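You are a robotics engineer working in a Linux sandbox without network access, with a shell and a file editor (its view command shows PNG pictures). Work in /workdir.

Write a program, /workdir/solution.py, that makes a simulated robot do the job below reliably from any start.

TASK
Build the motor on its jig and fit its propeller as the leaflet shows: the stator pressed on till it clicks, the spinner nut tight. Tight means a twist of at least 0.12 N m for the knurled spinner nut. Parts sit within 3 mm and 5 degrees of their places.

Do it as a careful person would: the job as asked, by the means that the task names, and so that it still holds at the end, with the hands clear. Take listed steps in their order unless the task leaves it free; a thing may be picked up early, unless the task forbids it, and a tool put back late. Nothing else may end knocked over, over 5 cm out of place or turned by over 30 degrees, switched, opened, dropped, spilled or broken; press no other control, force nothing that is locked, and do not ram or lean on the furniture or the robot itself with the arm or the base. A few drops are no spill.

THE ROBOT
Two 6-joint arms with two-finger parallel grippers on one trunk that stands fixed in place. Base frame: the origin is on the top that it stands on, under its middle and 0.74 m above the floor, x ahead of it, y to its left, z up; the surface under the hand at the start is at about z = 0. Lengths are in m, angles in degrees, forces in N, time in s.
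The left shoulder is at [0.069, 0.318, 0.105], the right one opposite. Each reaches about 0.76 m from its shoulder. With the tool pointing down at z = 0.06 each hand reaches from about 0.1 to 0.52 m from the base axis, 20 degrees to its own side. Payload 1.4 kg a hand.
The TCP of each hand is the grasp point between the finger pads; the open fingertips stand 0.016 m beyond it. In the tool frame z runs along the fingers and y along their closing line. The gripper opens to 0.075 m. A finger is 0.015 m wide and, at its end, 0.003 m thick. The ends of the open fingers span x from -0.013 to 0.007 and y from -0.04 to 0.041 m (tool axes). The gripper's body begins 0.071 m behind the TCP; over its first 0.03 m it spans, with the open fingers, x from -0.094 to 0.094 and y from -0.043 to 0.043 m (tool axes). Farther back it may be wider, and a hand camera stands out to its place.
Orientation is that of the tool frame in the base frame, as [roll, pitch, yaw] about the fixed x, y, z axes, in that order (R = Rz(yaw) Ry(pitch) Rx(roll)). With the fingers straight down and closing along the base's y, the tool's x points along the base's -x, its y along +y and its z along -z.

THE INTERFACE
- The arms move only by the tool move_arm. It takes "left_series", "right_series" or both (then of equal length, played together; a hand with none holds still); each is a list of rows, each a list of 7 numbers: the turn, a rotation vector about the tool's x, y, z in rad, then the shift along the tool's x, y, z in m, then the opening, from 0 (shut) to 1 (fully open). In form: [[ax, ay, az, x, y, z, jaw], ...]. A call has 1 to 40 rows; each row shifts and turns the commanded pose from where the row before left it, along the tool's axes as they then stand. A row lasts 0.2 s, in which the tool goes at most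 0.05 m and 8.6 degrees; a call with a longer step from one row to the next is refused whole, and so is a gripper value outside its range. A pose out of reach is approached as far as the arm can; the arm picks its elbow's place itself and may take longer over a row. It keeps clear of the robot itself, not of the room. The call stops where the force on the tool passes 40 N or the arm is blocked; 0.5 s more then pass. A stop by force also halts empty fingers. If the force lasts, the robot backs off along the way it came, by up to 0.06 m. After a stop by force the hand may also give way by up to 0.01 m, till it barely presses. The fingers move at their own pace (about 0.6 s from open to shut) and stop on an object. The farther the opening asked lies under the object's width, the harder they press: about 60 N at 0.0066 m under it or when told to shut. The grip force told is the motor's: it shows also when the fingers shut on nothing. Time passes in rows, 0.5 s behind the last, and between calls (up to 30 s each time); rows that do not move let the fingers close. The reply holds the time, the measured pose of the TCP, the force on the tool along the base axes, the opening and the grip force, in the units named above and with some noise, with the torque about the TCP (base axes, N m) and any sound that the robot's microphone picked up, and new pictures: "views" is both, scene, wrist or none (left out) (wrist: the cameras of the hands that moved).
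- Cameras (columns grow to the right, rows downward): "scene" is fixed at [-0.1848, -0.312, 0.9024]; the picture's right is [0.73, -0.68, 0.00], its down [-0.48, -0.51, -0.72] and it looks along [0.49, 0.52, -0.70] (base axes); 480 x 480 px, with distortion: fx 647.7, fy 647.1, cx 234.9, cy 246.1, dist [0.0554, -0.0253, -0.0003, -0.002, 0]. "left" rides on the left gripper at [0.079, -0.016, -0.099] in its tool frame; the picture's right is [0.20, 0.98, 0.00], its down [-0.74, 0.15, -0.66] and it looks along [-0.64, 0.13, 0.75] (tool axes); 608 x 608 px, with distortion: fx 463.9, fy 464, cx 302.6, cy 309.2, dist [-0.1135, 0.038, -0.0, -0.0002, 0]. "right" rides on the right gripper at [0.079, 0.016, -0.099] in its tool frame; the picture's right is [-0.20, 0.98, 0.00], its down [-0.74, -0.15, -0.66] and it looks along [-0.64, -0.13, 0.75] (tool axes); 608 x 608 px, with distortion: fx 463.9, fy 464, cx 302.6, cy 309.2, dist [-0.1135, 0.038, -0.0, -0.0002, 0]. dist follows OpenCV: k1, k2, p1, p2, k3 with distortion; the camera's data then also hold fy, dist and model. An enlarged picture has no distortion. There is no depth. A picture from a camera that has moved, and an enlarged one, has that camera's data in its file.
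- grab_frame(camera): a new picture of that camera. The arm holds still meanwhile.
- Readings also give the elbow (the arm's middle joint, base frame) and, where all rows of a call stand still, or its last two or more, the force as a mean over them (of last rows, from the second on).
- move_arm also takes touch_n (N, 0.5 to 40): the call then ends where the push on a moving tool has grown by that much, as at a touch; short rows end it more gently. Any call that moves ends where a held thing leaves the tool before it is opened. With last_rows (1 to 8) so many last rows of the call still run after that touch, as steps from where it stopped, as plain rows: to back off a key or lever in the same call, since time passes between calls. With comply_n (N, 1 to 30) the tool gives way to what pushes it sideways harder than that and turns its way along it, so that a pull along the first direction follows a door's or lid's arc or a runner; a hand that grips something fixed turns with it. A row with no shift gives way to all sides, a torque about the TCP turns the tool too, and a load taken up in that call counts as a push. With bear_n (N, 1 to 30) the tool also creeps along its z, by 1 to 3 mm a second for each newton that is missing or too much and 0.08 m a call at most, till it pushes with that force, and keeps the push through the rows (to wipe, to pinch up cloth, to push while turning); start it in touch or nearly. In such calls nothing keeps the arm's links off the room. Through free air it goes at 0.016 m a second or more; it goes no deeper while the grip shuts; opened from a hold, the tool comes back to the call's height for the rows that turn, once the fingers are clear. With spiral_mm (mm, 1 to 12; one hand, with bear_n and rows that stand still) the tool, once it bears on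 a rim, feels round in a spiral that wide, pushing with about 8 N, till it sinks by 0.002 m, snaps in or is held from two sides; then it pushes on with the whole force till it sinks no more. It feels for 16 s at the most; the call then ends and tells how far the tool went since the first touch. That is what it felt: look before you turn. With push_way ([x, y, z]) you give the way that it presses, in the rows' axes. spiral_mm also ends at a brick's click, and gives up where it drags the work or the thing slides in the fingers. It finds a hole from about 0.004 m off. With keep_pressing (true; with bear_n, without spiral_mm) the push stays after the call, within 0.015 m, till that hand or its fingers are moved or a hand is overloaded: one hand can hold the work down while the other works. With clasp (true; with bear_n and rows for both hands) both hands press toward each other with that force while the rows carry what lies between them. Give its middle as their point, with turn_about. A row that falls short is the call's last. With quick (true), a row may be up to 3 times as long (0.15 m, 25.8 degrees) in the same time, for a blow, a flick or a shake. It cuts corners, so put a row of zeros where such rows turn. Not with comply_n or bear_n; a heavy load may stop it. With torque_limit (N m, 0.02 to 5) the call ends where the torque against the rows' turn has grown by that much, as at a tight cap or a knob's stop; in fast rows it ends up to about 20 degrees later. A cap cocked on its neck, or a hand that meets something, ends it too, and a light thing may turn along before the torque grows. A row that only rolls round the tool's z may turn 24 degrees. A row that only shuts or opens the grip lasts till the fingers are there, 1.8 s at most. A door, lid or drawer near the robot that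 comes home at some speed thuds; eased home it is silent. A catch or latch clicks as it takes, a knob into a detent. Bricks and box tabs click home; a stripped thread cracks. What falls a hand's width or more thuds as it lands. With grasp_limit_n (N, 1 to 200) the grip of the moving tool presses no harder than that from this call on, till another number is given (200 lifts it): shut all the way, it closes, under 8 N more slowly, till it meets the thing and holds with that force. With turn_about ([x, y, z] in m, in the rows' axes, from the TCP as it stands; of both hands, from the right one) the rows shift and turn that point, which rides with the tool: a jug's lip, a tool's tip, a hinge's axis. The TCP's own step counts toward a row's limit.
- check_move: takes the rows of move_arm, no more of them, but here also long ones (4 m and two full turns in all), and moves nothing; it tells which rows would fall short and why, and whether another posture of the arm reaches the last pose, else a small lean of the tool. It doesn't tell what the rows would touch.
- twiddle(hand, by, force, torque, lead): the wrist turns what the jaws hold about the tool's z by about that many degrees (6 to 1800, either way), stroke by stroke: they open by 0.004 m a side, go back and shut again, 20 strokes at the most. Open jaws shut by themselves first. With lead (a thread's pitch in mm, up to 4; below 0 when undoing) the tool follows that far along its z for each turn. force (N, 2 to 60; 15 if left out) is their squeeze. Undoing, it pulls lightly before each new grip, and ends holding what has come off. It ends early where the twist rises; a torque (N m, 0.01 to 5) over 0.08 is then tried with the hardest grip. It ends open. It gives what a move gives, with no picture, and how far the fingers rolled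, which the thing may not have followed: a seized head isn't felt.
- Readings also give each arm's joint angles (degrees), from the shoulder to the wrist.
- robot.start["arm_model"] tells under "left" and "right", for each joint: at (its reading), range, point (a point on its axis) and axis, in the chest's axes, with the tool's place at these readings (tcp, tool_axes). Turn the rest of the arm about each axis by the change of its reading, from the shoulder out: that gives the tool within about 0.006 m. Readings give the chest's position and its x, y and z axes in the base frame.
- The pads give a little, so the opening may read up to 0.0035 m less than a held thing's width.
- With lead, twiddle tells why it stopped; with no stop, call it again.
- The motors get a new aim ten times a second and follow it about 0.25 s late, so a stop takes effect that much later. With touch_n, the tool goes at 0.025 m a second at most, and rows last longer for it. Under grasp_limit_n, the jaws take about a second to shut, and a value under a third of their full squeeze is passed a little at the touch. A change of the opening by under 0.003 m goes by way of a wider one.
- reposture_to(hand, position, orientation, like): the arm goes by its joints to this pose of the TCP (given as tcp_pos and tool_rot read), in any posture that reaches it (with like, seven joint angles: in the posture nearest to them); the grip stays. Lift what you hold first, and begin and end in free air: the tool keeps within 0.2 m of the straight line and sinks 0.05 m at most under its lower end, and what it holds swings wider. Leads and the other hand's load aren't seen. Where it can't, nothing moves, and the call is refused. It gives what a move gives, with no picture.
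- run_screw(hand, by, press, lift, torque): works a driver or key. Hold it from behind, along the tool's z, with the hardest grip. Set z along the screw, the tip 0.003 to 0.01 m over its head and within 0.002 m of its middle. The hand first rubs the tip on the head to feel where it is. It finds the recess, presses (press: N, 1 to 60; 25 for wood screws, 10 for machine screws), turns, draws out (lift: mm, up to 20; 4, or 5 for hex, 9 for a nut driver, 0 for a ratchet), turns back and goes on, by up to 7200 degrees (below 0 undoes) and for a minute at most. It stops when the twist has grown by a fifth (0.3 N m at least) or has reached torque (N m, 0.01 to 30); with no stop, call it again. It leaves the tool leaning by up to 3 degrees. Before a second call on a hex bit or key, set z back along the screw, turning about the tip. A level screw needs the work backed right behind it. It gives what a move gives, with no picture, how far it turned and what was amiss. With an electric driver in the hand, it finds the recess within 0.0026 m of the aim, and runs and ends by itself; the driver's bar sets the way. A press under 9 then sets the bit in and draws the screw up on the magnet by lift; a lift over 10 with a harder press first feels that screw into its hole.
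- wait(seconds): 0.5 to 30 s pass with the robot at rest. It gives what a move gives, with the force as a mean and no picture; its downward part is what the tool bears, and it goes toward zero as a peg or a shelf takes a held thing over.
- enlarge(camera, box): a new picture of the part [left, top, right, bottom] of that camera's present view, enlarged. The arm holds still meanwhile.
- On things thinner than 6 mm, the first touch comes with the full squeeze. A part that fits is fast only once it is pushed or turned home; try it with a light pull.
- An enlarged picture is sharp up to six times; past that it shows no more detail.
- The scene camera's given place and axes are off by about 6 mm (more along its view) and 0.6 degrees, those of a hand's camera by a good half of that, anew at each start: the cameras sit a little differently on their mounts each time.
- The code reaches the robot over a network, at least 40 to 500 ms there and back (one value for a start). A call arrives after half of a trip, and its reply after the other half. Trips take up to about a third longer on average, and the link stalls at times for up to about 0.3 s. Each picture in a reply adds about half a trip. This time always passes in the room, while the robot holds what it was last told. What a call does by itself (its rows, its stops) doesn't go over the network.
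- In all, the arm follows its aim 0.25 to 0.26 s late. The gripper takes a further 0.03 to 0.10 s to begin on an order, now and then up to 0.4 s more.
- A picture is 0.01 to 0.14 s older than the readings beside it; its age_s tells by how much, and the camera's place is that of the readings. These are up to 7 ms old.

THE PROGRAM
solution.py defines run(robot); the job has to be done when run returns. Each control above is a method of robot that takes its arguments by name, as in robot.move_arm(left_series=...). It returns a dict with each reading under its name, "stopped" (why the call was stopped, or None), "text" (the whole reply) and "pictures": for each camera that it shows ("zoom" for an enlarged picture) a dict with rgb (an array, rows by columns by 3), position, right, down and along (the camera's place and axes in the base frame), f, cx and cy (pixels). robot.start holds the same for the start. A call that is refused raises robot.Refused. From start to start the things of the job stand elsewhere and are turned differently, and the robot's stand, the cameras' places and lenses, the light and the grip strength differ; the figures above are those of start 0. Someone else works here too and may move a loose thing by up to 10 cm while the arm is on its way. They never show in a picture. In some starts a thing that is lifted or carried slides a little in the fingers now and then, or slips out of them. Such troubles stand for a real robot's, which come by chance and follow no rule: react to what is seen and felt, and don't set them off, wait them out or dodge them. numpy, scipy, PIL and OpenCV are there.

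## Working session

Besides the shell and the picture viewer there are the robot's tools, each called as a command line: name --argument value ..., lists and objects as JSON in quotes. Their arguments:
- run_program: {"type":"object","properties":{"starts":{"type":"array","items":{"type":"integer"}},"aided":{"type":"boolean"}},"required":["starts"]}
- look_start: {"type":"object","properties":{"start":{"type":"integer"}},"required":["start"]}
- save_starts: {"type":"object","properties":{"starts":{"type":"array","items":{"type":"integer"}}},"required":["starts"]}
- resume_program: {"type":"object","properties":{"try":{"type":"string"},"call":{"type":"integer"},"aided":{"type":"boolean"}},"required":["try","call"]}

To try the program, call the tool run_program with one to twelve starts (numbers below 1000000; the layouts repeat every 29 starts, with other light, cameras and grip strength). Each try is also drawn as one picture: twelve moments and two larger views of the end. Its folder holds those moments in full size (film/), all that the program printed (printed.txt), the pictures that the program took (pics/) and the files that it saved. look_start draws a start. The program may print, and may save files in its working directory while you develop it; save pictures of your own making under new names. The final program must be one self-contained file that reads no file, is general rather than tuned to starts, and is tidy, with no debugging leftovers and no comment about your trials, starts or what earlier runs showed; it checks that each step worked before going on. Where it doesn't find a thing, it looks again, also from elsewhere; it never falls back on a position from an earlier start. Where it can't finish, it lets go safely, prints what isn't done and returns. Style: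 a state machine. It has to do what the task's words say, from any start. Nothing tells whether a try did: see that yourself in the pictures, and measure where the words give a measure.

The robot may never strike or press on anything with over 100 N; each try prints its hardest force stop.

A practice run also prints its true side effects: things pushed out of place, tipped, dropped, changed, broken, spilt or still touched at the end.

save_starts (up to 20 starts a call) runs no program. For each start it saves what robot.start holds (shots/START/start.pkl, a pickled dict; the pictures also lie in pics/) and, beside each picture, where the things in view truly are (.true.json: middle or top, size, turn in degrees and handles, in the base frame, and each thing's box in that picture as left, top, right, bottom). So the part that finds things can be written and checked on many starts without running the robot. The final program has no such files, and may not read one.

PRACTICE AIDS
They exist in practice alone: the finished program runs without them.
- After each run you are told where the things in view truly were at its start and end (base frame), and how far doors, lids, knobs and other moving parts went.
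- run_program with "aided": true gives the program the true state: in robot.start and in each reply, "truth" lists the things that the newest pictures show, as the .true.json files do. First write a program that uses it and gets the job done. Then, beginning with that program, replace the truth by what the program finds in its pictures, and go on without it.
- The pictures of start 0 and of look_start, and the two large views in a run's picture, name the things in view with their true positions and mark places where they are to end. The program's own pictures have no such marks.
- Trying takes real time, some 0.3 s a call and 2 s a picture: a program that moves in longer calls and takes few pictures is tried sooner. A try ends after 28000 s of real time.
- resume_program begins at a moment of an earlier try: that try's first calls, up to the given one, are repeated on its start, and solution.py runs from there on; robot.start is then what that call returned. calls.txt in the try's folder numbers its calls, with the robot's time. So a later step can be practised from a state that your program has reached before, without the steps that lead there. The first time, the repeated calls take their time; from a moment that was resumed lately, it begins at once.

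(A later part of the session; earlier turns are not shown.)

```bash
cd /workdir; cat src/f_plan.py; cat src/e_bench.py
```

```text
# ---------------------------------------------------------------- choosing poses and routes

CRUISE = 0.075
REACH_MARGIN = 3


def cheapest(options, what):
    """The best of some (cost, ...) options, without its cost."""
    cost, *best = min(options, key=lambda option: option[0], default=(np.inf,))
    if not np.isfinite(cost):
        raise Trouble(f'there is no {what}')
    return best[0] if len(best) == 1 else best


class Planner:
    """Poses and routes that are within reach and keep clear of what is known."""

    def __init__(self, arms):
        self.arms, self.bench = arms, Bench(doubt=0.036)
        self.jig, self.motor = None, []
        self.visited = []

    def other(self, arm):
        return self.arms[1 - self.arms.index(arm)]

    def obstacles(self, arm, spare=None, at_once=False):
        """Pairs of a solid and the distance to keep from it; what stands at spare is left out.

        The other arm counts if it is parked, or if there will be no parking it first.
        """
        other, found = self.other(arm), [(MAST, 0.03)]
        if other.parked or at_once:
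            found += [(solid, 0.025) for solid in other.solids(other.tool)]
        if self.bench.leaflet:
            found.append((self.bench.leaflet, 0.035))
        things = [(seen.kind, seen.frame) for seen in self.bench.sightings if seen.merit > 0.35]
        if self.jig is not None:
            found.append((Hull(carry(self.jig, np.array(list(product((-60, 60), (-60, 60), (-9, 8)))) * MM) / MM), 0.006))
            found.append((Barrel(42, 0, 41, at=self.jig[:2, 3] / MM), 0.006))
            things += [(kind, self.jig @ frame) for kind, frame in self.motor]
        for kind, frame in things:
            if kind is not JIG and (spare is None or apart(frame[:3, 3], spare) > 0.015):
                found.append((Hull(carry(frame, kind.skin) / MM), 0.012))
        return found

    def crowding(self, arm, tool, obstacles):
        """Zero in the clear, about one at a touch, and more beyond."""
        hand = np.vstack(arm.hand(tool))
        shoulder, elbow, groups = arm.limbs(tool)
        points = np.vstack([hand, *groups])
        gaps = [solid.gap(points).min() / margin for solid, margin in obstacles]
        gaps.append((distance_to_line(hand, arm.base - UP * 0.1, arm.base).min() - 0.045) / 0.02)
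        gaps.append((distance_to_line(hand, shoulder, elbow).min() - 0.035) / 0.02)
        gaps.append((0.07 - self.bench.beyond_fence(points).max()) / 0.04)
        return float(np.sum(np.maximum(1 - np.array(gaps), 0) ** 2))

    # -- routes

    def aloft(self, arm, tool, height, inward=0.0):
        """The nearest pose over the tool's with all of the hand and its load that high."""
        out = level_way(arm.azimuth(tool[:3, 3]))
        for pull, lean in product(inward + np.arange(0, 0.3, 0.025), np.arange(0, 41, 4) * DEG):
            there = shifted(swung(tool, tool[:3, 3], np.cross(out, UP) * lean), -out * pull)
            there = shifted(there, UP * max(height - arm.lowest(there), 0))
            if arm.slack(there) > REACH_MARGIN:
                return there
        return arm.raised(arm.polar(tool)[0], roll=np.clip(arm.polar(tool)[5], -1.9, 1.9))

    def route(self, arm, goal):
        """Poses to pass through on the way to the goal."""
        start, obstacles = arm.tool, self.obstacles(arm, at_once=True)
        routes = [[], [arm.raised(arm.polar(end)[0], roll=arm.polar(end)[5]) for end in (start, goal)]]
        for height, inward in product(CRUISE + np.array([0.005, 0.04, 0.08]), (0.0, 0.07, 0.14)):
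            over = [self.aloft(arm, end, height) for end in (start, goal)]
            drawn = [self.aloft(arm, end, height, inward) for end in (start, goal) if inward]
            routes.append([over[0], *drawn, over[1]])
        options = []
        for stops in routes:
            ends = [start, *stops, goal]
            poses = [there for a, b in zip(ends, ends[1:]) for there in arm.way(a, b, 0.03)]
            cost = 0.02 * len(poses)
            for there in poses:
                away = min(apart(there[:3, 3], end[:3, 3]) for end in (start, goal))
                low = min(CRUISE - arm.lowest(there), 2 * (away - 0.01))
                cost += self.crowding(arm, there, obstacles) + (max(low, 0) / 0.015) ** 2 + max(1 - arm.slack(there), 0) / 2
                if options and cost > min(option[0] for option in options):
                    break
            options.append((cost, stops))
        return cheapest(options, 'route')

    def travel(self, arm, goal):
        stride = 0.025 if arm.held else 0.035
        stops = self.route(arm, goal)
        if stops:
            arm.move(*(stop for stop in stops for _ in range(2)), stride=stride)
        arm.settle(goal, stride)

    def park(self, arm):
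        if not arm.parked:
            obstacles = self.obstacles(arm, at_once=True)
            options = [(self.crowding(arm, arm.raised(turn * DEG * arm.outward), obstacles) + abs(turn - 20) / 400,
                        arm.raised(turn * DEG * arm.outward)) for turn in range(-40, 41, 10)]
            self.travel(arm, cheapest(options, 'place to park'))
            arm.parked = True

    # -- places to look from

    def next_view(self, focus, radius):
        """The arm and the raised pose that show most of what is not yet searched about the focus."""
        reach = np.min([apart(COARSE, arm.base) for arm in self.arms], axis=0)
        need = (1 - self.bench.searched) * (0.15 + np.exp(-(apart(COARSE, focus) / radius) ** 2))
        need *= (reach > 0.06) & ((reach < 0.54) | (apart(COARSE, focus) < radius / 2)) & (COARSE[:, 0] > -0.12)
        need *= np.where(self.bench.beyond_fence(COARSE) < 0.1, 1.0, 0.3)
        options = []
        for arm in self.arms:
            obstacles, now = self.obstacles(arm), arm.polar(arm.tool)
            arm.lens.frame = arm.mount
            plain = arm.lens.in_plain_sight([(gripper(round(FULL_OPENING / MM)), pose())], 32)
            for choice in product(range(-120, 121, 15), (32, 20, 5) if self.bench.leaflet else (32,), (-112, 0, 112)):
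                tool = arm.raised(*np.array(choice) * DEG)
                if (arm, choice) not in self.visited and self.crowding(arm, tool, obstacles) < 0.1:
                    arm.lens.frame = tool @ arm.mount
                    effort = 1 + 0.12 * abs(choice[0] * DEG - now[0]) + 0.06 * abs(choice[2] * DEG - now[5]) + 0.2 * arm.parked
                    options.append((-need @ self.bench.coverage(arm.lens, plain) / effort, arm, choice, tool))
        arm, choice, tool = cheapest(options, 'place left to look from')
        self.visited.append((arm, choice))
        return arm, tool

    def viewpoint(self, arm, point, distance, turn=0.0):
        """A pose, with the hand turned about that far, whose camera has the point in the clear part of its picture."""
        azimuth, obstacles, options = arm.azimuth(point), self.obstacles(arm), []
        inside = arm.mount[:3, 3] * (1, 0, 1) + distance * np.array([-np.sin(24 * DEG), 0, np.cos(24 * DEG)])
        for yaw, lean in product(np.arange(-100, 101, 20) * DEG, np.arange(-20, 70, 5) * DEG):
            axes = spin(np.cross(level_way(azimuth), UP) * lean) @ fingers_down(azimuth + yaw)
            tool = pose(point - axes @ inside, axes)
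            if arm.slack(tool) > REACH_MARGIN:
                eye = carry(tool, arm.mount[:3, 3])
                hidden = self.bench.behind_leaflet(point[None], eye)[0] or MAST.hides(point[None], eye)[0]
                cost = 10 * self.crowding(arm, tool, obstacles) + 5 * hidden + max(0.06 - arm.lowest(tool), 0) / 0.005
                options.append((cost + 1.5 * abs(yaw - turn) + abs(lean) + np.arccos(unit(eye - point)[2]) ** 2, tool))
        return cheapest(options, 'place to look from')

    # -- places to take hold and to let go

    def fitting(self, arm, kind, hold, obstacles):
        """The cost and the yaw of the best pose from which a part held like that can be fitted."""
        azimuth, options = arm.azimuth(self.jig[:3, 3]), [(np.inf, 0.0)]
        point = carry(self.jig, (0, 0, kind.mouth + 0.014))
        yaws = azimuth + np.arange(-100, 101, 10) * DEG
        if kind is FOOT:
            square = azimuth + wrap(heading(self.jig) - heading(holding(hold, point, azimuth) @ hold), np.pi / 2)
            yaws = square + np.array([-1, 0, 1]) * np.pi / 2
        for yaw in yaws:
            tool = holding(hold, point, yaw)
            if arm.slack(tool) > REACH_MARGIN:
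                turn = abs(yaw - azimuth - (50 * DEG if kind is NUT else 0))
                options.append((3 * self.crowding(arm, tool, obstacles) + 0.15 * turn + 1 / arm.slack(tool), yaw))
        return min(options)

    def grasp(self, arm, kind, frame, to_fit):
        """The cost and the tool's axes of the best grasp; to_fit asks that it also serves at the jig."""
        point = carry(frame, (0, 0, kind.tips))
        azimuth, obstacles = arm.azimuth(point), self.obstacles(arm, spare=point)
        along = heading(frame) + np.pi / 2 if kind is PROPELLER else self.bench.strip_way(point) if kind in RINGS else None
        yaws = np.arange(-110, 111, 10) * DEG + (azimuth if along is None else 0)
        if along is not None:
            yaws = along + np.add.outer((0, np.pi), np.array([-15, -8, 0, 8, 15]) * DEG).ravel()
        options, opening = [(np.inf, None)], arm.opening
        arm.opening = min(kind.width + 0.02, FULL_OPENING)
        for lean in np.arange(-30, 37, 3) * DEG:
            extra = 0.0
            if to_fit:
                hold = inverse(tipped(UP * kind.tips, fingers_down(0, lean)))
                extra = self.fitting(arm, BELL if kind is FOOT else kind, hold, [])[0] if abs(lean) <= kind.lean + 1e-6 else np.inf
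                if kind is NUT and np.isfinite(extra):
                    extra += 1 - np.ptp(self.stroke(arm, lean, [])) / np.pi
            for yaw in yaws if np.isfinite(extra) else ():
                tool = tipped(point, fingers_down(yaw, lean))
                slack = min(arm.slack(tool), arm.slack(shifted(tool, UP * 0.022)))
                if slack > REACH_MARGIN:
                    cluttered = 1 - self.bench.bare[cell_of(arm.hand(tool)[0])].mean()
                    askew = 0.1 * abs(wrap(yaw - azimuth)) if along is None else abs(wrap(yaw - along, np.pi))
                    cost = 3 * self.crowding(arm, tool, obstacles) + 0.5 * cluttered + askew + 2 * abs(lean) + 1 / slack
                    options.append((cost + extra, tool[:3, :3]))
        arm.opening = opening
        return min(options, key=lambda option: option[0])

    def resting_place(self, arm, builder):
        """A pose that stands the held part on bare mat where the builder can take it well."""
        room, obstacles, options = self.bench.room(), self.obstacles(arm), []
        places = CELLS[::4, ::4].reshape(-1, 3)
        places = places[(np.abs(apart(places, builder.base) - 0.3) < 0.1) & (np.abs(apart(places, arm.base) - 0.33) < 0.16)]
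        costs = 30 * np.maximum(arm.held.radius + 0.05 - room[cell_of(places)], 0) + 2 * np.abs(apart(places, builder.base) - 0.3)
        costs += 0.7 * apart(places, arm.tool[:3, 3])
        for index, turn in product(np.argsort(costs)[:120], np.arange(-100, 101, 20) * DEG):
            tool = holding(arm.hold, places[index], arm.azimuth(places[index]) + turn)
            tool = shifted(tool, -UP * arm.lowest(tool))
            if min(arm.slack(tool), arm.slack(shifted(tool, UP * 0.025))) > REACH_MARGIN:
                tight = np.maximum(0.02 - room[cell_of(carry(tool @ arm.hold, arm.held.skin))], 0).max() / 0.01
                options.append((costs[index] + tight + 3 * self.crowding(arm, tool, obstacles) + 0.1 * abs(turn), tool))
        return cheapest(options, 'room to set the part down')

    # -- turning the nut

    def on_nut(self, yaw, lean):
        return tipped(carry(self.jig, (0, 0, NUT.mouth + NUT.tips)), fingers_down(yaw, lean))

    def stroke(self, arm, lean, obstacles):
        """The first and the last yaw of the longest clockwise turn that the hand can make on the nut."""
        best, first = (0.0, 0.0), None
        for yaw in arm.azimuth(self.jig[:3, 3]) + np.arange(105, -106, -7) * DEG:
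            tool = self.on_nut(yaw, lean)
            if arm.slack(tool) > REACH_MARGIN and self.crowding(arm, tool, obstacles) < 0.25:
                first = yaw if first is None else first
                best = max(best, (first, yaw), key=np.ptp)
            else:
                first = None
        return best

    def best_stroke(self, arm):
        """The lean, the first and the last yaw for turning the nut."""
        obstacles = self.obstacles(arm, spare=self.jig[:3, 3], at_once=True)
        strokes = [(lean, *self.stroke(arm, lean, obstacles)) for lean in np.arange(0, 16, 3) * DEG]
        return cheapest([(last - first + 3 * lean, lean, first, last) for lean, first, last in strokes
                         if first - last > 40 * DEG], 'room to turn the nut')

    def bracing(self, holder, builder):
        """The level way along which, and the axes with which, shut fingertips can press on the bell's side."""
        middle, options = carry(self.jig, (0, 0, 0.054)), []
        obstacles = self.obstacles(holder, spare=middle)
        lean, first, last = self.best_stroke(builder)
        turning = [[(solid, 0.025) for solid in builder.solids(self.on_nut(yaw, lean))] for yaw in np.linspace(first, last, 7)]
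        for turn, dip, roll in product(range(-60, 61, 10), range(20, 51, 5), (-100, -80, 80, 100)):
            way = level_way(holder.azimuth(middle) + turn * DEG)
            axes = spin(UP * (holder.azimuth(middle) + turn * DEG)) @ spin((0, (90 + dip) * DEG, 0)) @ spin(UP * roll * DEG)
            tools = [tipped(middle - way * (BELL.radius + away), axes) for away in (0.0, 0.04)]
            if min(holder.slack(tool) for tool in tools) > REACH_MARGIN:
                in_the_way = np.mean([min(self.crowding(holder, tools[0], solids), 1) for solids in turning])
                low = max(0.045 - np.vstack(holder.hand(tools[0])[1:])[:, 2].min(), 0) / 0.01
                cost = 3 * sum(self.crowding(holder, tool, obstacles) for tool in tools) + 4 * in_the_way + low ** 2
                options.append((cost + abs(turn) / 100 + dip / 60 + 0.7 * self.blade_over(way), way, axes))
        return cheapest(options, 'way to hold the bell')

    def blade_over(self, way):
        """Whether a blade is where a hand would come along that way."""
        return abs(way @ (self.jig @ dict(self.motor)[PROPELLER])[:3, 1]) > np.cos(40 * DEG)


# ---------------------------------------------------------------- the bench

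CELL = 0.005
CELLS = np.dstack([*np.meshgrid(np.arange(-0.4, 1.0, CELL), np.arange(-1.1, 1.1, CELL), indexing='ij'), np.zeros((280, 440))])
COARSE = CELLS[3::6, 3::6].reshape(-1, 3)
MAST = Hull([*ring(58, 0, 8), *ring(58, 95, 8), *(ring(34, 600, 8) - (170, 0, 0))])
LEAFLET_WIDTH, LEAFLET_PROFILE = 0.42, ((0, 0), (0.141, 0.265), (0.193, 0))


def cell_of(points):
    """Where the points lie in the maps of the bench."""
    index = np.clip(np.rint((points[..., :2] - CELLS[0, 0, :2]) / CELL).astype(int), 0, np.array(CELLS.shape[:2]) - 1)
    return index[..., 0], index[..., 1]


class Sighting:
    def __init__(self, kind, frame, merit):
        self.kind, self.frame, self.merit = kind, frame, merit

    @property
    def place(self):
        return self.frame[:3, 3]

    @property
    def rank(self):
        """A small thing seen within a large one is likely a bit of it."""
        return self.merit + 2 * self.kind.outline.radius

    def overlaps(self, other):
        return apart(self.place, other.place) < (0.03 if self.kind is other.kind else max(self.kind.radius, other.kind.radius))


class Bench:
    """What the pictures have told about the bench: bare mat, the leaflet, and where things lie.

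    doubt is how far a thing may seem to lie off its level, through errors in the cameras' places.
    """

    def __init__(self, doubt):
        self.doubt = doubt
        self.weight, self.mat, self.paper = np.zeros((3, *CELLS.shape[:2]))
        self.bare = np.zeros(CELLS.shape[:2], bool)
        self.searched = np.zeros(len(COARSE))
        self.sightings, self.mistakes, self.leaflet = [], [], None
        self.fence = self.trace_fence()

    def digest(self, view, screens, kinds, farthest=0.62):
        plain = view.in_plain_sight(screens)
        self.map_ground(view, plain)
        self.searched += (1 - self.searched) * 0.8 * self.coverage(view, view.in_plain_sight(screens, 32))
        for kind in kinds:
            for guess in spot(view, kind.outline, kind.level, plain, farthest):
                if not self.behind_leaflet(guess[None, :3, 3], view.eye)[0]:
                    self.examine(view, screens, kind, guess)

    def examine(self, view, screens, kind, guess):
        shape = kind.outline
        told = any(turning for *_, turning in shape.faces)
        turns = np.array([-1, 0, 1]) * shape.turns[1] if told else shape.turns
        tilt = 0.015 + 2 * self.doubt
        slack = (0.008, 0.008, self.doubt, tilt, tilt, 0.08 if shape.symmetry else 0.001)
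        frame, support, share = locate(view, shape, [guess @ upright(0, 0, 0, turn) for turn in turns],
                                       0.003 + shape.radius / 10, slack, screens)
        if support * min(1.0, share / 0.7) > 0.42:
            self.note(Sighting(kind, frame, support - 0.3 * np.linalg.norm(view.eye - frame[:3, 3])))

    def note(self, new):
        """Keep a sighting unless a better one, or a mistake, lies at the same place."""
        rivals = [old for old in self.sightings if old.overlaps(new)]
        mistakes = [old for old in self.mistakes if old.kind is new.kind and old.overlaps(new)]
        if all(old.rank < new.rank for old in rivals + mistakes):
            self.sightings = [old for old in self.sightings if old not in rivals] + [new]

    def best(self, kind):
        return max((seen for seen in self.sightings if seen.kind is kind), key=lambda seen: seen.merit, default=None)

    def forget(self, place, radius):
        self.sightings = [seen for seen in self.sightings if apart(seen.place, place) > radius]

    def search_anew(self, place):
        self.searched[apart(COARSE, place) < 0.25] = 0

    # -- the ground

    def map_ground(self, view, plain):
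        pixels, sight = view.project(CELLS), view.eye - CELLS
        distance = np.linalg.norm(sight, axis=-1)
        weight = view.sample(plain, pixels) * (sight @ view.frame[:3, 2] < -0.5 * distance) * view.eye[2] / distance ** 3
        mat = view.sample(view.paint('mat'), pixels)
        self.weight += weight
        self.mat += weight * mat
        self.paper += weight * view.sample(view.paint('cream'), pixels)
        self.bare = np.where(weight > 8, mat, self.bare | (mat & (weight > 0.2)))
        self.fence = self.trace_fence()

    def trace_fence(self):
        """The room over the bench as far as it has been seen, and between the arms."""
        solid = cv2.erode(np.uint8(self.mat > 0.5 * self.weight), np.ones((7, 7), np.uint8))
        corners = [*CELLS[::3, ::3][solid[::3, ::3] > 0], *product((0.0, 0.4), (-0.3, 0.3), (0.0,))]
        return ConvexHull(np.array(corners)[:, :2]).equations

    def beyond_fence(self, points):
        return (points[..., :2] @ self.fence[:, :2].T + self.fence[:, 2]).max(-1)

    def room(self):
        """For each cell, how far it is to the nearest place that is not known to be bare mat."""
        bare = cv2.morphologyEx(np.uint8(self.bare), cv2.MORPH_CLOSE, np.ones((2, 2), np.uint8))
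        room = cv2.distanceTransform(bare, cv2.DIST_L2, 5) * CELL
        for seen in self.sightings:
            if seen.merit > 0.35:
                room = np.minimum(room, apart(CELLS, seen.place) - seen.kind.radius)
        return room

    def strip_way(self, place):
        """The direction of the strip that a ring lies on, if it does."""
        cells = CELLS[(self.paper > 0.4 * self.weight) & (apart(CELLS, place) < 0.055)]
        if len(cells) < 35 or np.sum(apart(cells, place) < 0.02) < 5:
            return None
        way = np.linalg.eigh(np.cov(cells[:, :2].T))[1][:, 1]
        return np.arctan2(way[1], way[0])

    def coverage(self, view, plain):
        """How well a view shows each of the coarse cells."""
        sight = view.eye - COARSE
        distance = np.linalg.norm(sight, axis=1)
        shown = view.sample(plain, view.project(COARSE)) & view.shows(view.project(COARSE), 28)
        shown &= (sight @ view.frame[:3, 2] < -0.5 * distance) & (distance < 0.62)
        shown[shown] = ~(self.behind_leaflet(COARSE[shown], view.eye) | MAST.hides(COARSE[shown], view.eye))
        return shown * np.clip((0.66 - distance) / 0.2, 0, 1)

    # -- the leaflet

    def behind_leaflet(self, points, eye):
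        return self.leaflet.hides(points, eye) if self.leaflet else np.zeros(len(points), bool)

    def find_leaflet(self, jig):
        """Look in the maps for its lower edge, with mat before it and at its ends and paper behind it."""
        mat, paper = (cv2.blur(share / (self.weight + 0.05), (3, 3)) for share in (self.mat, self.paper))
        near = [cv2.dilate(np.uint8(share > 0.5), np.ones((7, 7), np.uint8)) > 0 for share in (mat, paper)]
        middles = CELLS[::2, ::2][(near[0] & near[1] & (apart(CELLS, jig) < 0.5))[::2, ::2]]
        if not len(middles):
            return False
        along = np.linspace(-0.47, 0.47, 15) * LEAFLET_WIDTH
        before = np.array([(-0.015, y, 0) for y in along])
        behind = np.array([(x, y, 0) for x in (0.015, 0.04) for y in along])
        beside = np.array([(0.008, side * (LEAFLET_WIDTH / 2 + y), 0) for side in (-1, 1) for y in (0.012, 0.03, 0.05)])
        yaws, scores = np.arange(-100, 101, 2) * DEG, []
        for yaw in yaws:
            front, back, ends = (cell_of(middles[:, None] + points @ spin(UP * yaw).T) for points in (before, behind, beside))
            scores.append(mat[front].mean(1) * (paper - mat)[back].mean(1) + 0.1 * (mat - paper)[ends].mean(1))
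        scores = np.array(scores)
        if scores.max() < 0.4:
            return False
        corners = [(x, side * LEAFLET_WIDTH / 2, z) for x, z in LEAFLET_PROFILE for side in (-1, 1)]
        likely = [carry(upright(*middles[k], yaws[row]), corners) for row, k in np.argwhere(scores > scores.max() - 0.012)]
        self.leaflet = Hull(np.vstack(likely) / MM)
        self.sightings = [seen for seen in self.sightings if self.leaflet.gap(seen.place + UP * 0.02) > 0]
        return True
```

```bash
cd /workdir; cat src/c_shapes.py; cat src/a_geom.py | sed -n 1,150p
```

```text
# ---------------------------------------------------------------- the gripper

def fingertips():
    """The outline of the fully open fingertips, in the tool's frame."""
    shape = Shape(0.4)
    for side in (-1, 1):
        inward = np.array([0.0, -side, 0.0])
        for start, end, outward, weight in (
                ((4.25, 0.0, 14.7), (-4.05, 0.0, 14.7), inward, 2),
                ((-7.05, 0.0, 13.06), (-20.98, 0.05, -2.3), inward, 1),
                ((5.57, 3.18, 12.7), (5.5, 6.06, -3.3), -inward, 1),
                ((5.05, 0.15, 14.7), (5.05, 0.75, 14.7), UP, 5),
                ((5.25, 1.3, 15.2), (5.25, 1.9, 15.2), UP, 5)):
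            ends = [(x, side * (37.5 + y), z) for x, y, z in (start, end)]
            shape.line(*ends, -LIGHT, outward, weight)
    return shape


@lru_cache(maxsize=None)
def gripper(opening):
    """What the fingers, so many millimetres apart, and the palm hide from the hand's camera."""
    shape = Shape(1.0).solid(block((-100, 30), (-100, 100), (-110, -64)))
    tip = [(6, -0.3, 15.8), (-6, -0.3, 15.8), (6, 3.5, 15.8), (-6, 3.5, 15.8)]
    knee = [(7.5, -0.3, -12), (-29, -0.3, -12), (7.5, 8.5, -12), (-29, 8.5, -12)]
    root = [(13, 0, -66), (-64, 0, -66), (13, 30, -66), (-64, 30, -66)]
    for side in (-1, 1):
        for corners in (tip + knee, knee + root):
            shape.solid(Hull([(x, side * (opening / 2 + y), z) for x, y, z in corners]))
    return shape


@lru_cache(maxsize=None)
def hand_sections(opening):
    """Points on the fingertips, fingers, palm, camera and gripper body, in the tool's frame."""
    def fingers(*layers):
        return [(x, side * (opening / 2 + y), z) for z, back, front, thickness in layers
                for x in np.linspace(back, front, 3) for y in (0, thickness) for side in (-1, 1)]

    sections = (fingers((16, -6, 6, 3.5), (2, -17, 7, 6), (-12, -29, 7.5, 8.5)),
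                fingers((-12, -29, 7.5, 8.5), (-32, -55, 9, 12), (-52, -92, 10, 16), (-66, -94, 10, 16)),
                product((-90, -44, 2), (-45, 0, 45), (-68, -88)),
                product((20, 65, 94), (-30, 30), (-85, -113)),
                np.vstack([ring(32, z, 6) - (44, 0, 0) for z in (-90, -130, -166)]))
    return [np.array(list(points)) * MM for points in sections]


WRIST_HOUSING = np.array(list(product((-155, -85), (-30, 30), (-125, -195)))) * MM


# ---------------------------------------------------------------- the parts, each with z = 0 at its underside

def turned(angle, x, y, z):
    c, s = np.cos(angle * DEG), np.sin(angle * DEG)
    return c * x - s * y, s * x + c * y, z


def square(half):
    return [(half, -half), (half, half), (-half, half), (-half, -half)]


def jig_shape():
    shape = Shape(2.5, 90).outline(square(59.7), 6.6, -LIGHT, side=FAR).flank((42, 10), (42, 32), YELLOW)
    shape.circle(42.0, 34.0, YELLOW, side=FAR).circle(42.1, 34.6, LIGHT, side=NEAR, weight=0.5)
    shape.circle(42.0, 8.0, LIGHT, side=NEAR)
    for at in square(49.5):
        shape.circle(3.86, 8.4, LIGHT, at)
    for angle in range(0, 360, 90):
        shape.flank((2.1, 36), (2.1, 41), -YELLOW, turned(angle, 33, 0, 0)[:2])
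    shape.band('cream', 0.8, 22, 35).band('cream', 0.8, 37, 35).band('black', 0.35, 53, 7).band('mat', 0.3, 95, 0)
    shape.patches('black', 0.55, [*ring(62, 7, 4, 45), *ring(66, 7, 4, 33), *ring(66, 7, 4, 57)])
    return shape.solid(Barrel(41.5, 8, 33.5), block((-59, 59), (-59, 59), (0, 7)))


def foot_shape(rim=ANY, holes=True):
    shape = Shape(1.5, 90).circle(12.47, 27.65).circle(9.71, 27.05).flank((12.47, 14), (12.47, 26))
    shape.circle(14.5, 11.1, side=FAR).flank((14.5, 5), (14.5, 9))
    for angle in range(0, 360, 90):
        hole = turned(angle, 33, 0, 0)[:2]
        if holes:
            shape.circle(2.32, 4, ANY, hole, weight=2)
        shape.circle(6.35, 4, rim, hole, (angle - 85, angle + 85)).circle(21.94, 4, rim, arc=(angle + 22, angle + 68))
        shape.line(turned(angle, 22, -6.5, 4), turned(angle, 33, -6.5, 4), rim)
        shape.line(turned(angle, 33, 6.5, 4), turned(angle, 22, 6.5, 4), rim)
    shape.band('steel', 0.7, 18, 4).band('mat', 0.5, 46, 0)
    shape.patches('steel', 0.7, ring(27, 4, 4)).patches('mat', 0.5, ring(33, 0, 4, 45))
    shape.solid(block((-38, 38), (-6, 6), (0, 3.6)), block((-6, 6), (-38, 38), (0, 3.6)))
    return shape.solid(Barrel(12.1, 0, 27.4, 10.2), Barrel(14.1, 0, 10.8, 10.2), Barrel(21.5, 0, 3.6))


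def seat_shape():
    """The jig with the foot on it."""
    return jig_shape().include(foot_shape(-YELLOW, holes=False), 35)


def bearing_shape():
    shape = Shape(0.6).circle(7.94, 5.85, WARM).circle(5.37, 5.85, -WARM)
    shape.circle(9.14, 6.25, side=FAR).circle(9.42, 0.58, side=NEAR).flank((9.42, 0.6), (9.42, 5.4))
    return shape.band('seal', 0.5, 6.7, 6).band('mat', 0.2, 32, -5).solid(Barrel(9.2, 0, 5.6, 3.8))


def spacer_shape():
    shape = Shape(0.6).circle(9.39, 7.61, YELLOW, side=FAR).circle(9.39, 0.3, YELLOW, side=NEAR)
    shape.circle(6.49, 7.61, side=NEAR).flank((9.29, 0.6), (9.29, 7.3), YELLOW)
    return shape.band('brass', 0.5, 7.8, 8).band('backdrop', 0.5, 16, 4).band('mat', 0.2, 32, -5).solid(Barrel(9.1, 0, 7.4, 6.7))


def stator_shape():
    shape = Shape(1.0, 30).circle(14.75, 14, weight=0.5).circle(12.85, 13.95).circle(12.85, 0.45, side=FAR)
    for angle in range(0, 360, 30):
        shape.line(turned(angle, 22.3, -4, 12.26), turned(angle, 22.3, 4, 12.26), side=NEAR)
        shape.line(turned(angle, 20.5, -3, 13.75), turned(angle, 20.5, 3, 13.75), WARM)
        shape.line(turned(angle, 14.95, 2.5, 13.75), turned(angle, 14.95, -2.5, 13.75), WARM)
    shape.band('copper', 0.5, 17.8, 14).band('mat', 0.3, 32, 0)
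    return shape.solid(Barrel(20.0, 0, 13.5, 13.2), Barrel(21.9, 1, 12, 13.2))


def bell_shape():
    shape = Shape(1.5, 60).circle(27, 31, side=FAR).circle(27, 19.4, side=NEAR).flank((27, 4), (27, 30))
    shape.circle(11.06, 34.8).flank((3.1, 37), (3.1, 53), WARM, weight=2)
    for angle in range(0, 360, 60):
        shape.circle(4.94, 31, ANY, turned(angle, 17.6, 0, 0)[:2])
    shape.band('teal', 0.7, 24.5, 31).band('mat', 0.2, 40, 0)
    return shape.solid(Barrel(26.6, 3, 30.5), Barrel(10.6, 30, 34.4), Barrel(2.6, 33, 54))


# Along a blade: distance from the hub's middle, half the chord, and rise of the high edge.
BLADE = ((14, 5.9, 3.5), (48, 12.4, 4.0), (80, 10.7, 2.5), (107, 7.9, 1.26), (118, 6.2, 0.9), (127, 2.0, 0.3))


def blade_edges():
    return [[(end * side * half, end * out, 5 - side * rise) for out, half, rise in BLADE] for end in (-1, 1) for side in (-1, 1)]


def hub_shape():
    """The propeller, as it is measured from close by."""
    shape = Shape(0.6).circle(11.0, 9.9, side=NEAR).circle(3.33, 9.6)
    for arc in ((-45, 45), (135, 225)):
        shape.circle(11.0, 9.7, -LIGHT, arc=arc, side=FAR).circle(10.85, 0.0, -LIGHT, arc=arc, side=NEAR)
    return shape.solid(Barrel(10.5, 0, 9.5, 3.7))


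def propeller_shape():
    shape, edges = Shape(2.5, 180).include(hub_shape(), 0), np.array(blade_edges())
    for edge in edges:
        for start, end in zip(edge, edge[1:-1]):
            shape.line(start, end, -LIGHT if abs(end[1]) < 110 else ANY, np.array([np.sign(end[0]), 0.0, 0.0]))
    for end in (-1, 1):
        shape.line((-7, end * 107, 5), (7, end * 107, 5), -LIGHT, np.array([0.0, end, 0.0]), weight=3)
    shape.band('black', 0.7, 7.5, 10).band('mat', 0.3, 55, -10)
    shape.patches('black', 0.85, [(0, y, 5) for y in (-95, -75, -50, -25, 25, 50, 75, 95)])
    shape.patches('mat', 0.5, list(product((-22, 22), (-95, -60, 60, 95), (5,))))
    return shape.patches('cream', 0.0, [(0, y, 5) for y in (-120, -112, 112, 120)])


def blades_shape():
    """What the propeller hides."""
    edges = np.array(blade_edges())
    return hub_shape().solid(*(Hull(blade[:, k:k + 2].reshape(-1, 3) * (1.15, 1, 1))
                               for blade in (edges[:2], edges[2:]) for k in range(len(BLADE) - 1)))


def washer_shape():
    shape = Shape(0.6).circle(10.98, 4.65, WARM, side=FAR).circle(10.98, 0.37, WARM, side=NEAR)
    shape.circle(3.23, 4.65, side=NEAR).flank((10.9, 0.6), (10.9, 4.4), WARM)
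    return shape.band('red', 0.7, 7, 5).band('mat', 0.2, 32, -5).solid(Barrel(10.6, 0, 4.5, 3.7))


def nut_shape():
    shape = Shape(0.8).circle(11, 12, side=NEAR).circle(11, 0.0, side=NEAR).flank((11, 1), (11, 11))
    shape.flank((11, 12), (9.14, 17)).flank((9.14, 17), (7.2, 21.5)).circle(2.0, 26.3)
    shape.band('steel', 0.7, 6, 12).band('mat', 0.75, 24, 8).band('mat', 0.6, 32, 8)
    return shape.solid(Barrel(10.5, 0, 11.5), Barrel(8.5, 11, 17), Barrel(6, 17, 21))


class Kind:
    """A kind of part. It is described in millimetres and degrees.

    level: about where its underside lies before it is used.
    width, tips: what the fingers span, and the range of heights over its underside at which they may end.
    mouth, catch: the height of its underside as it meets the motor, and how much lower it is surely on its way.
    lean: how far the hand may lean while fitting it.
    shape, outline, cover: how it looks from close by and from afar, and what it hides.
    """

    def __init__(self, name, shape, radius, height, level=0, width=0, tips=(0, 0), mouth=0, catch=0, lean=0,
                 clear=0.5, outline=None, cover=None):
        self.name, self.shape, self.outline, self.cover = name, shape, outline or shape, cover or shape
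        self.radius, self.height, self.level = radius * MM, height * MM, level * MM
        self.width, self.tips, self.leeway = width * MM, np.mean(tips) * MM, np.ptp(tips) / 2 * MM
        self.mouth, self.catch = mouth * MM, catch * MM
        self.lean, self.clear = lean * DEG, clear
        self.skin = np.vstack([ring(radius, 0, 6), ring(radius, height, 6)]) * MM


JIG = Kind('jig', jig_shape(), 70, 43, clear=0.4)
SEAT = Kind('jig with the foot', seat_shape(), 56, 63, clear=0.3)
FOOT = Kind('motor foot', foot_shape(), 39.5, 28, width=25, tips=(12, 20), mouth=43, catch=3, lean=15)
BEARING = Kind('bearing', bearing_shape(), 9.5, 6, level=10, width=19, tips=(1.7, 3.7), mouth=63, catch=1, lean=9)
SPACER = Kind('brass spacer', spacer_shape(), 9.5, 8, level=10, width=19, tips=(2.2, 5.6), mouth=63, catch=1.3, lean=9)
STATOR = Kind('stator', stator_shape(), 23, 14, width=45, tips=(0, 7), mouth=62.5, catch=1.5, lean=12)
BELL = Kind('rotor bell', bell_shape(), 27, 54.5, width=54, tips=(12, 22), mouth=63, catch=8, lean=15, clear=0.42)
PROPELLER = Kind('propeller', hub_shape(), 11, 10, level=12, width=22, tips=(0, 7), mouth=91.5, catch=3.5, lean=18,
                 outline=propeller_shape(), cover=blades_shape())
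WASHER = Kind('red washer', washer_shape(), 11, 5, level=10, width=22, tips=(0, 2.8), mouth=91.5, catch=3, lean=12)
NUT = Kind('spinner nut', nut_shape(), 11, 26, width=22, tips=(2.5, 9.5), mouth=91.5, lean=12, clear=0.62)
PROPELLER.skin = np.vstack([PROPELLER.skin, np.reshape(blade_edges(), (-1, 3)) * MM])
PARTS = (FOOT, BEARING, SPACER, STATOR, BELL, PROPELLER, WASHER, NUT)
RINGS = (BEARING, SPACER, WASHER)

# The leaflet's steps, each with the height of the part's underside when it is home.
STEPS = ((FOOT, 0.035), (BEARING, 0.043), (SPACER, 0.049), (BEARING, 0.057), (STATOR, 0.046),
         (BELL, 0.037), (PROPELLER, 0.072), (WASHER, 0.082), (NUT, 0.087))
from enum import Enum, auto
from functools import cached_property, lru_cache
from itertools import product

import cv2
import numpy as np
from scipy.optimize import least_squares
from scipy.spatial import ConvexHull
from scipy.spatial.transform import Rotation

MM = 1e-3
DEG = np.pi / 180
UP = np.array([0.0, 0.0, 1.0])


# ---------------------------------------------------------------- rigid poses

def pose(position=(0, 0, 0), rotation=None):
    out = np.eye(4)
    out[:3, 3] = position
    if rotation is not None:
        out[:3, :3] = rotation
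    return out


def spin(vector):
    return cv2.Rodrigues(np.asarray(vector, float))[0]


def spin_vector(rotation):
    return Rotation.from_matrix(rotation).as_rotvec()


def upright(x, y, z, yaw=0.0):
    return pose((x, y, z), spin(UP * yaw))


def inverse(frame):
    return pose(-frame[:3, :3].T @ frame[:3, 3], frame[:3, :3].T)


def carry(frame, points):
    return np.asarray(points, float) @ frame[:3, :3].T + frame[:3, 3]


def shifted(frame, offset):
    return pose(frame[:3, 3] + offset, frame[:3, :3])


def unit(vector):
    return vector / (np.linalg.norm(vector, axis=-1, keepdims=True) + 1e-12)


def turn_between(a, b):
    axis = np.cross(a, b)
    return spin(unit(axis) * np.arctan2(np.linalg.norm(axis), np.dot(a, b)))


def wrap(angle, period=2 * np.pi):
    return (angle + period / 2) % period - period / 2


def heading(frame):
    return np.arctan2(frame[1, 0], frame[0, 0])


def tilt_of(frame):
    return np.arccos(np.clip(frame[2, 2], -1, 1))


def apart(a, b):
    """The distance between points as seen from above."""
    return np.linalg.norm(a[..., :2] - b[..., :2], axis=-1)


def level_way(angle):
    return np.array([np.cos(angle), np.sin(angle), 0.0])


def swung(frame, centre, turn):
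    """The frame, turned about a point by a rotation vector."""
    return pose(centre, spin(turn)) @ shifted(frame, -centre)


def distance_to_line(points, start, end):
    along = np.clip((points - start) @ (end - start) / ((end - start) @ (end - start)), 0, 1)
    return np.linalg.norm(points - start - along[:, None] * (end - start), axis=1)


def fingers_down(yaw, lean=0.0):
    """Tool axes with the camera facing along yaw and the fingers leaning that way."""
    return spin(UP * yaw) @ spin((0, -lean, 0)) @ np.diag([-1.0, 1.0, -1.0])


# ---------------------------------------------------------------- kinematics

UPPER_ARM, FOREARM, FOREARM_BEND = 0.264, 0.25224, 13.76 * DEG
SHOULDER_OUT, WRIST_LINK, HAND_LENGTH, FINGER_OFFSET = 0.02, 0.074, 0.1663, 0.044
JOINT_LOW = np.array([-148, -88, 2, -88, -88, -118]) * DEG
JOINT_HIGH = np.array([148, 118, 150, 88, 88, 118]) * DEG


def to_polar(base, tool):
    """Azimuth, radius and height of the wrist about the arm's base; pitch, swing and roll."""
    x, z = tool[:3, 0], tool[:3, 2]
    wrist = tool[:3, 3] - FINGER_OFFSET * x - HAND_LENGTH * z - base
    azimuth = np.arctan2(wrist[1], wrist[0])
    out = np.array([np.cos(azimuth), np.sin(azimuth), 0.0])
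    swing = np.arcsin(np.clip(z[1] * out[0] - z[0] * out[1], -1, 1))
    pitch = np.arctan2(z @ out, z[2]) % (2 * np.pi)
    rest = np.cos(pitch) * out - np.sin(pitch) * UP
    roll = np.arctan2(np.linalg.det([z, rest, x]), x @ rest)
    return np.array([azimuth, np.hypot(wrist[0], wrist[1]), wrist[2], pitch, swing, roll])


def from_polar(base, polar):
    azimuth, radius, height, pitch, swing, roll = polar
    axes = spin(UP * azimuth) @ spin((0, pitch, 0)) @ spin((-swing, 0, 0)) @ spin(UP * roll)
    wrist = base + (radius * np.cos(azimuth), radius * np.sin(azimuth), height)
    return pose(wrist + FINGER_OFFSET * axes[:, 0] + HAND_LENGTH * axes[:, 2], axes)


def polar_joints(polar):
    """Joint angles of a polar pose, and how much farther the arm could stretch."""
    azimuth, radius, height, pitch, swing, roll = polar
    out = radius - SHOULDER_OUT - WRIST_LINK * np.sin(pitch)
    up = height - WRIST_LINK * np.cos(pitch)
    span = np.hypot(out, up)
    bend = np.arccos(np.clip((span ** 2 - UPPER_ARM ** 2 - FOREARM ** 2) / (2 * UPPER_ARM * FOREARM), -1, 1))
    shoulder = np.arctan2(out, up) - np.arctan2(FOREARM * np.sin(bend), UPPER_ARM + FOREARM * np.cos(bend))
    elbow = bend + FOREARM_BEND
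    return np.array([azimuth, shoulder, elbow, pitch - shoulder - elbow, swing, roll]), UPPER_ARM + FOREARM - span


def joints_polar(joints):
    azimuth, shoulder, elbow, wrist, swing, roll = joints
    forearm, pitch = shoulder + elbow - FOREARM_BEND, shoulder + elbow + wrist
    radius = SHOULDER_OUT + UPPER_ARM * np.sin(shoulder) + FOREARM * np.sin(forearm) + WRIST_LINK * np.sin(pitch)
    height = UPPER_ARM * np.cos(shoulder) + FOREARM * np.cos(forearm) + WRIST_LINK * np.cos(pitch)
    return np.array([azimuth, radius, height, pitch, swing, roll])


def polar_slack(polar):
    """Room to the nearest limit, counted in degrees or in millimetres of stretch."""
    joints, stretch = polar_joints(polar + (0, 0, 0.012, 0, 0, 0))
    return min(np.min(joints - JOINT_LOW) / DEG, np.min(JOINT_HIGH - joints) / DEG, stretch / MM)
```

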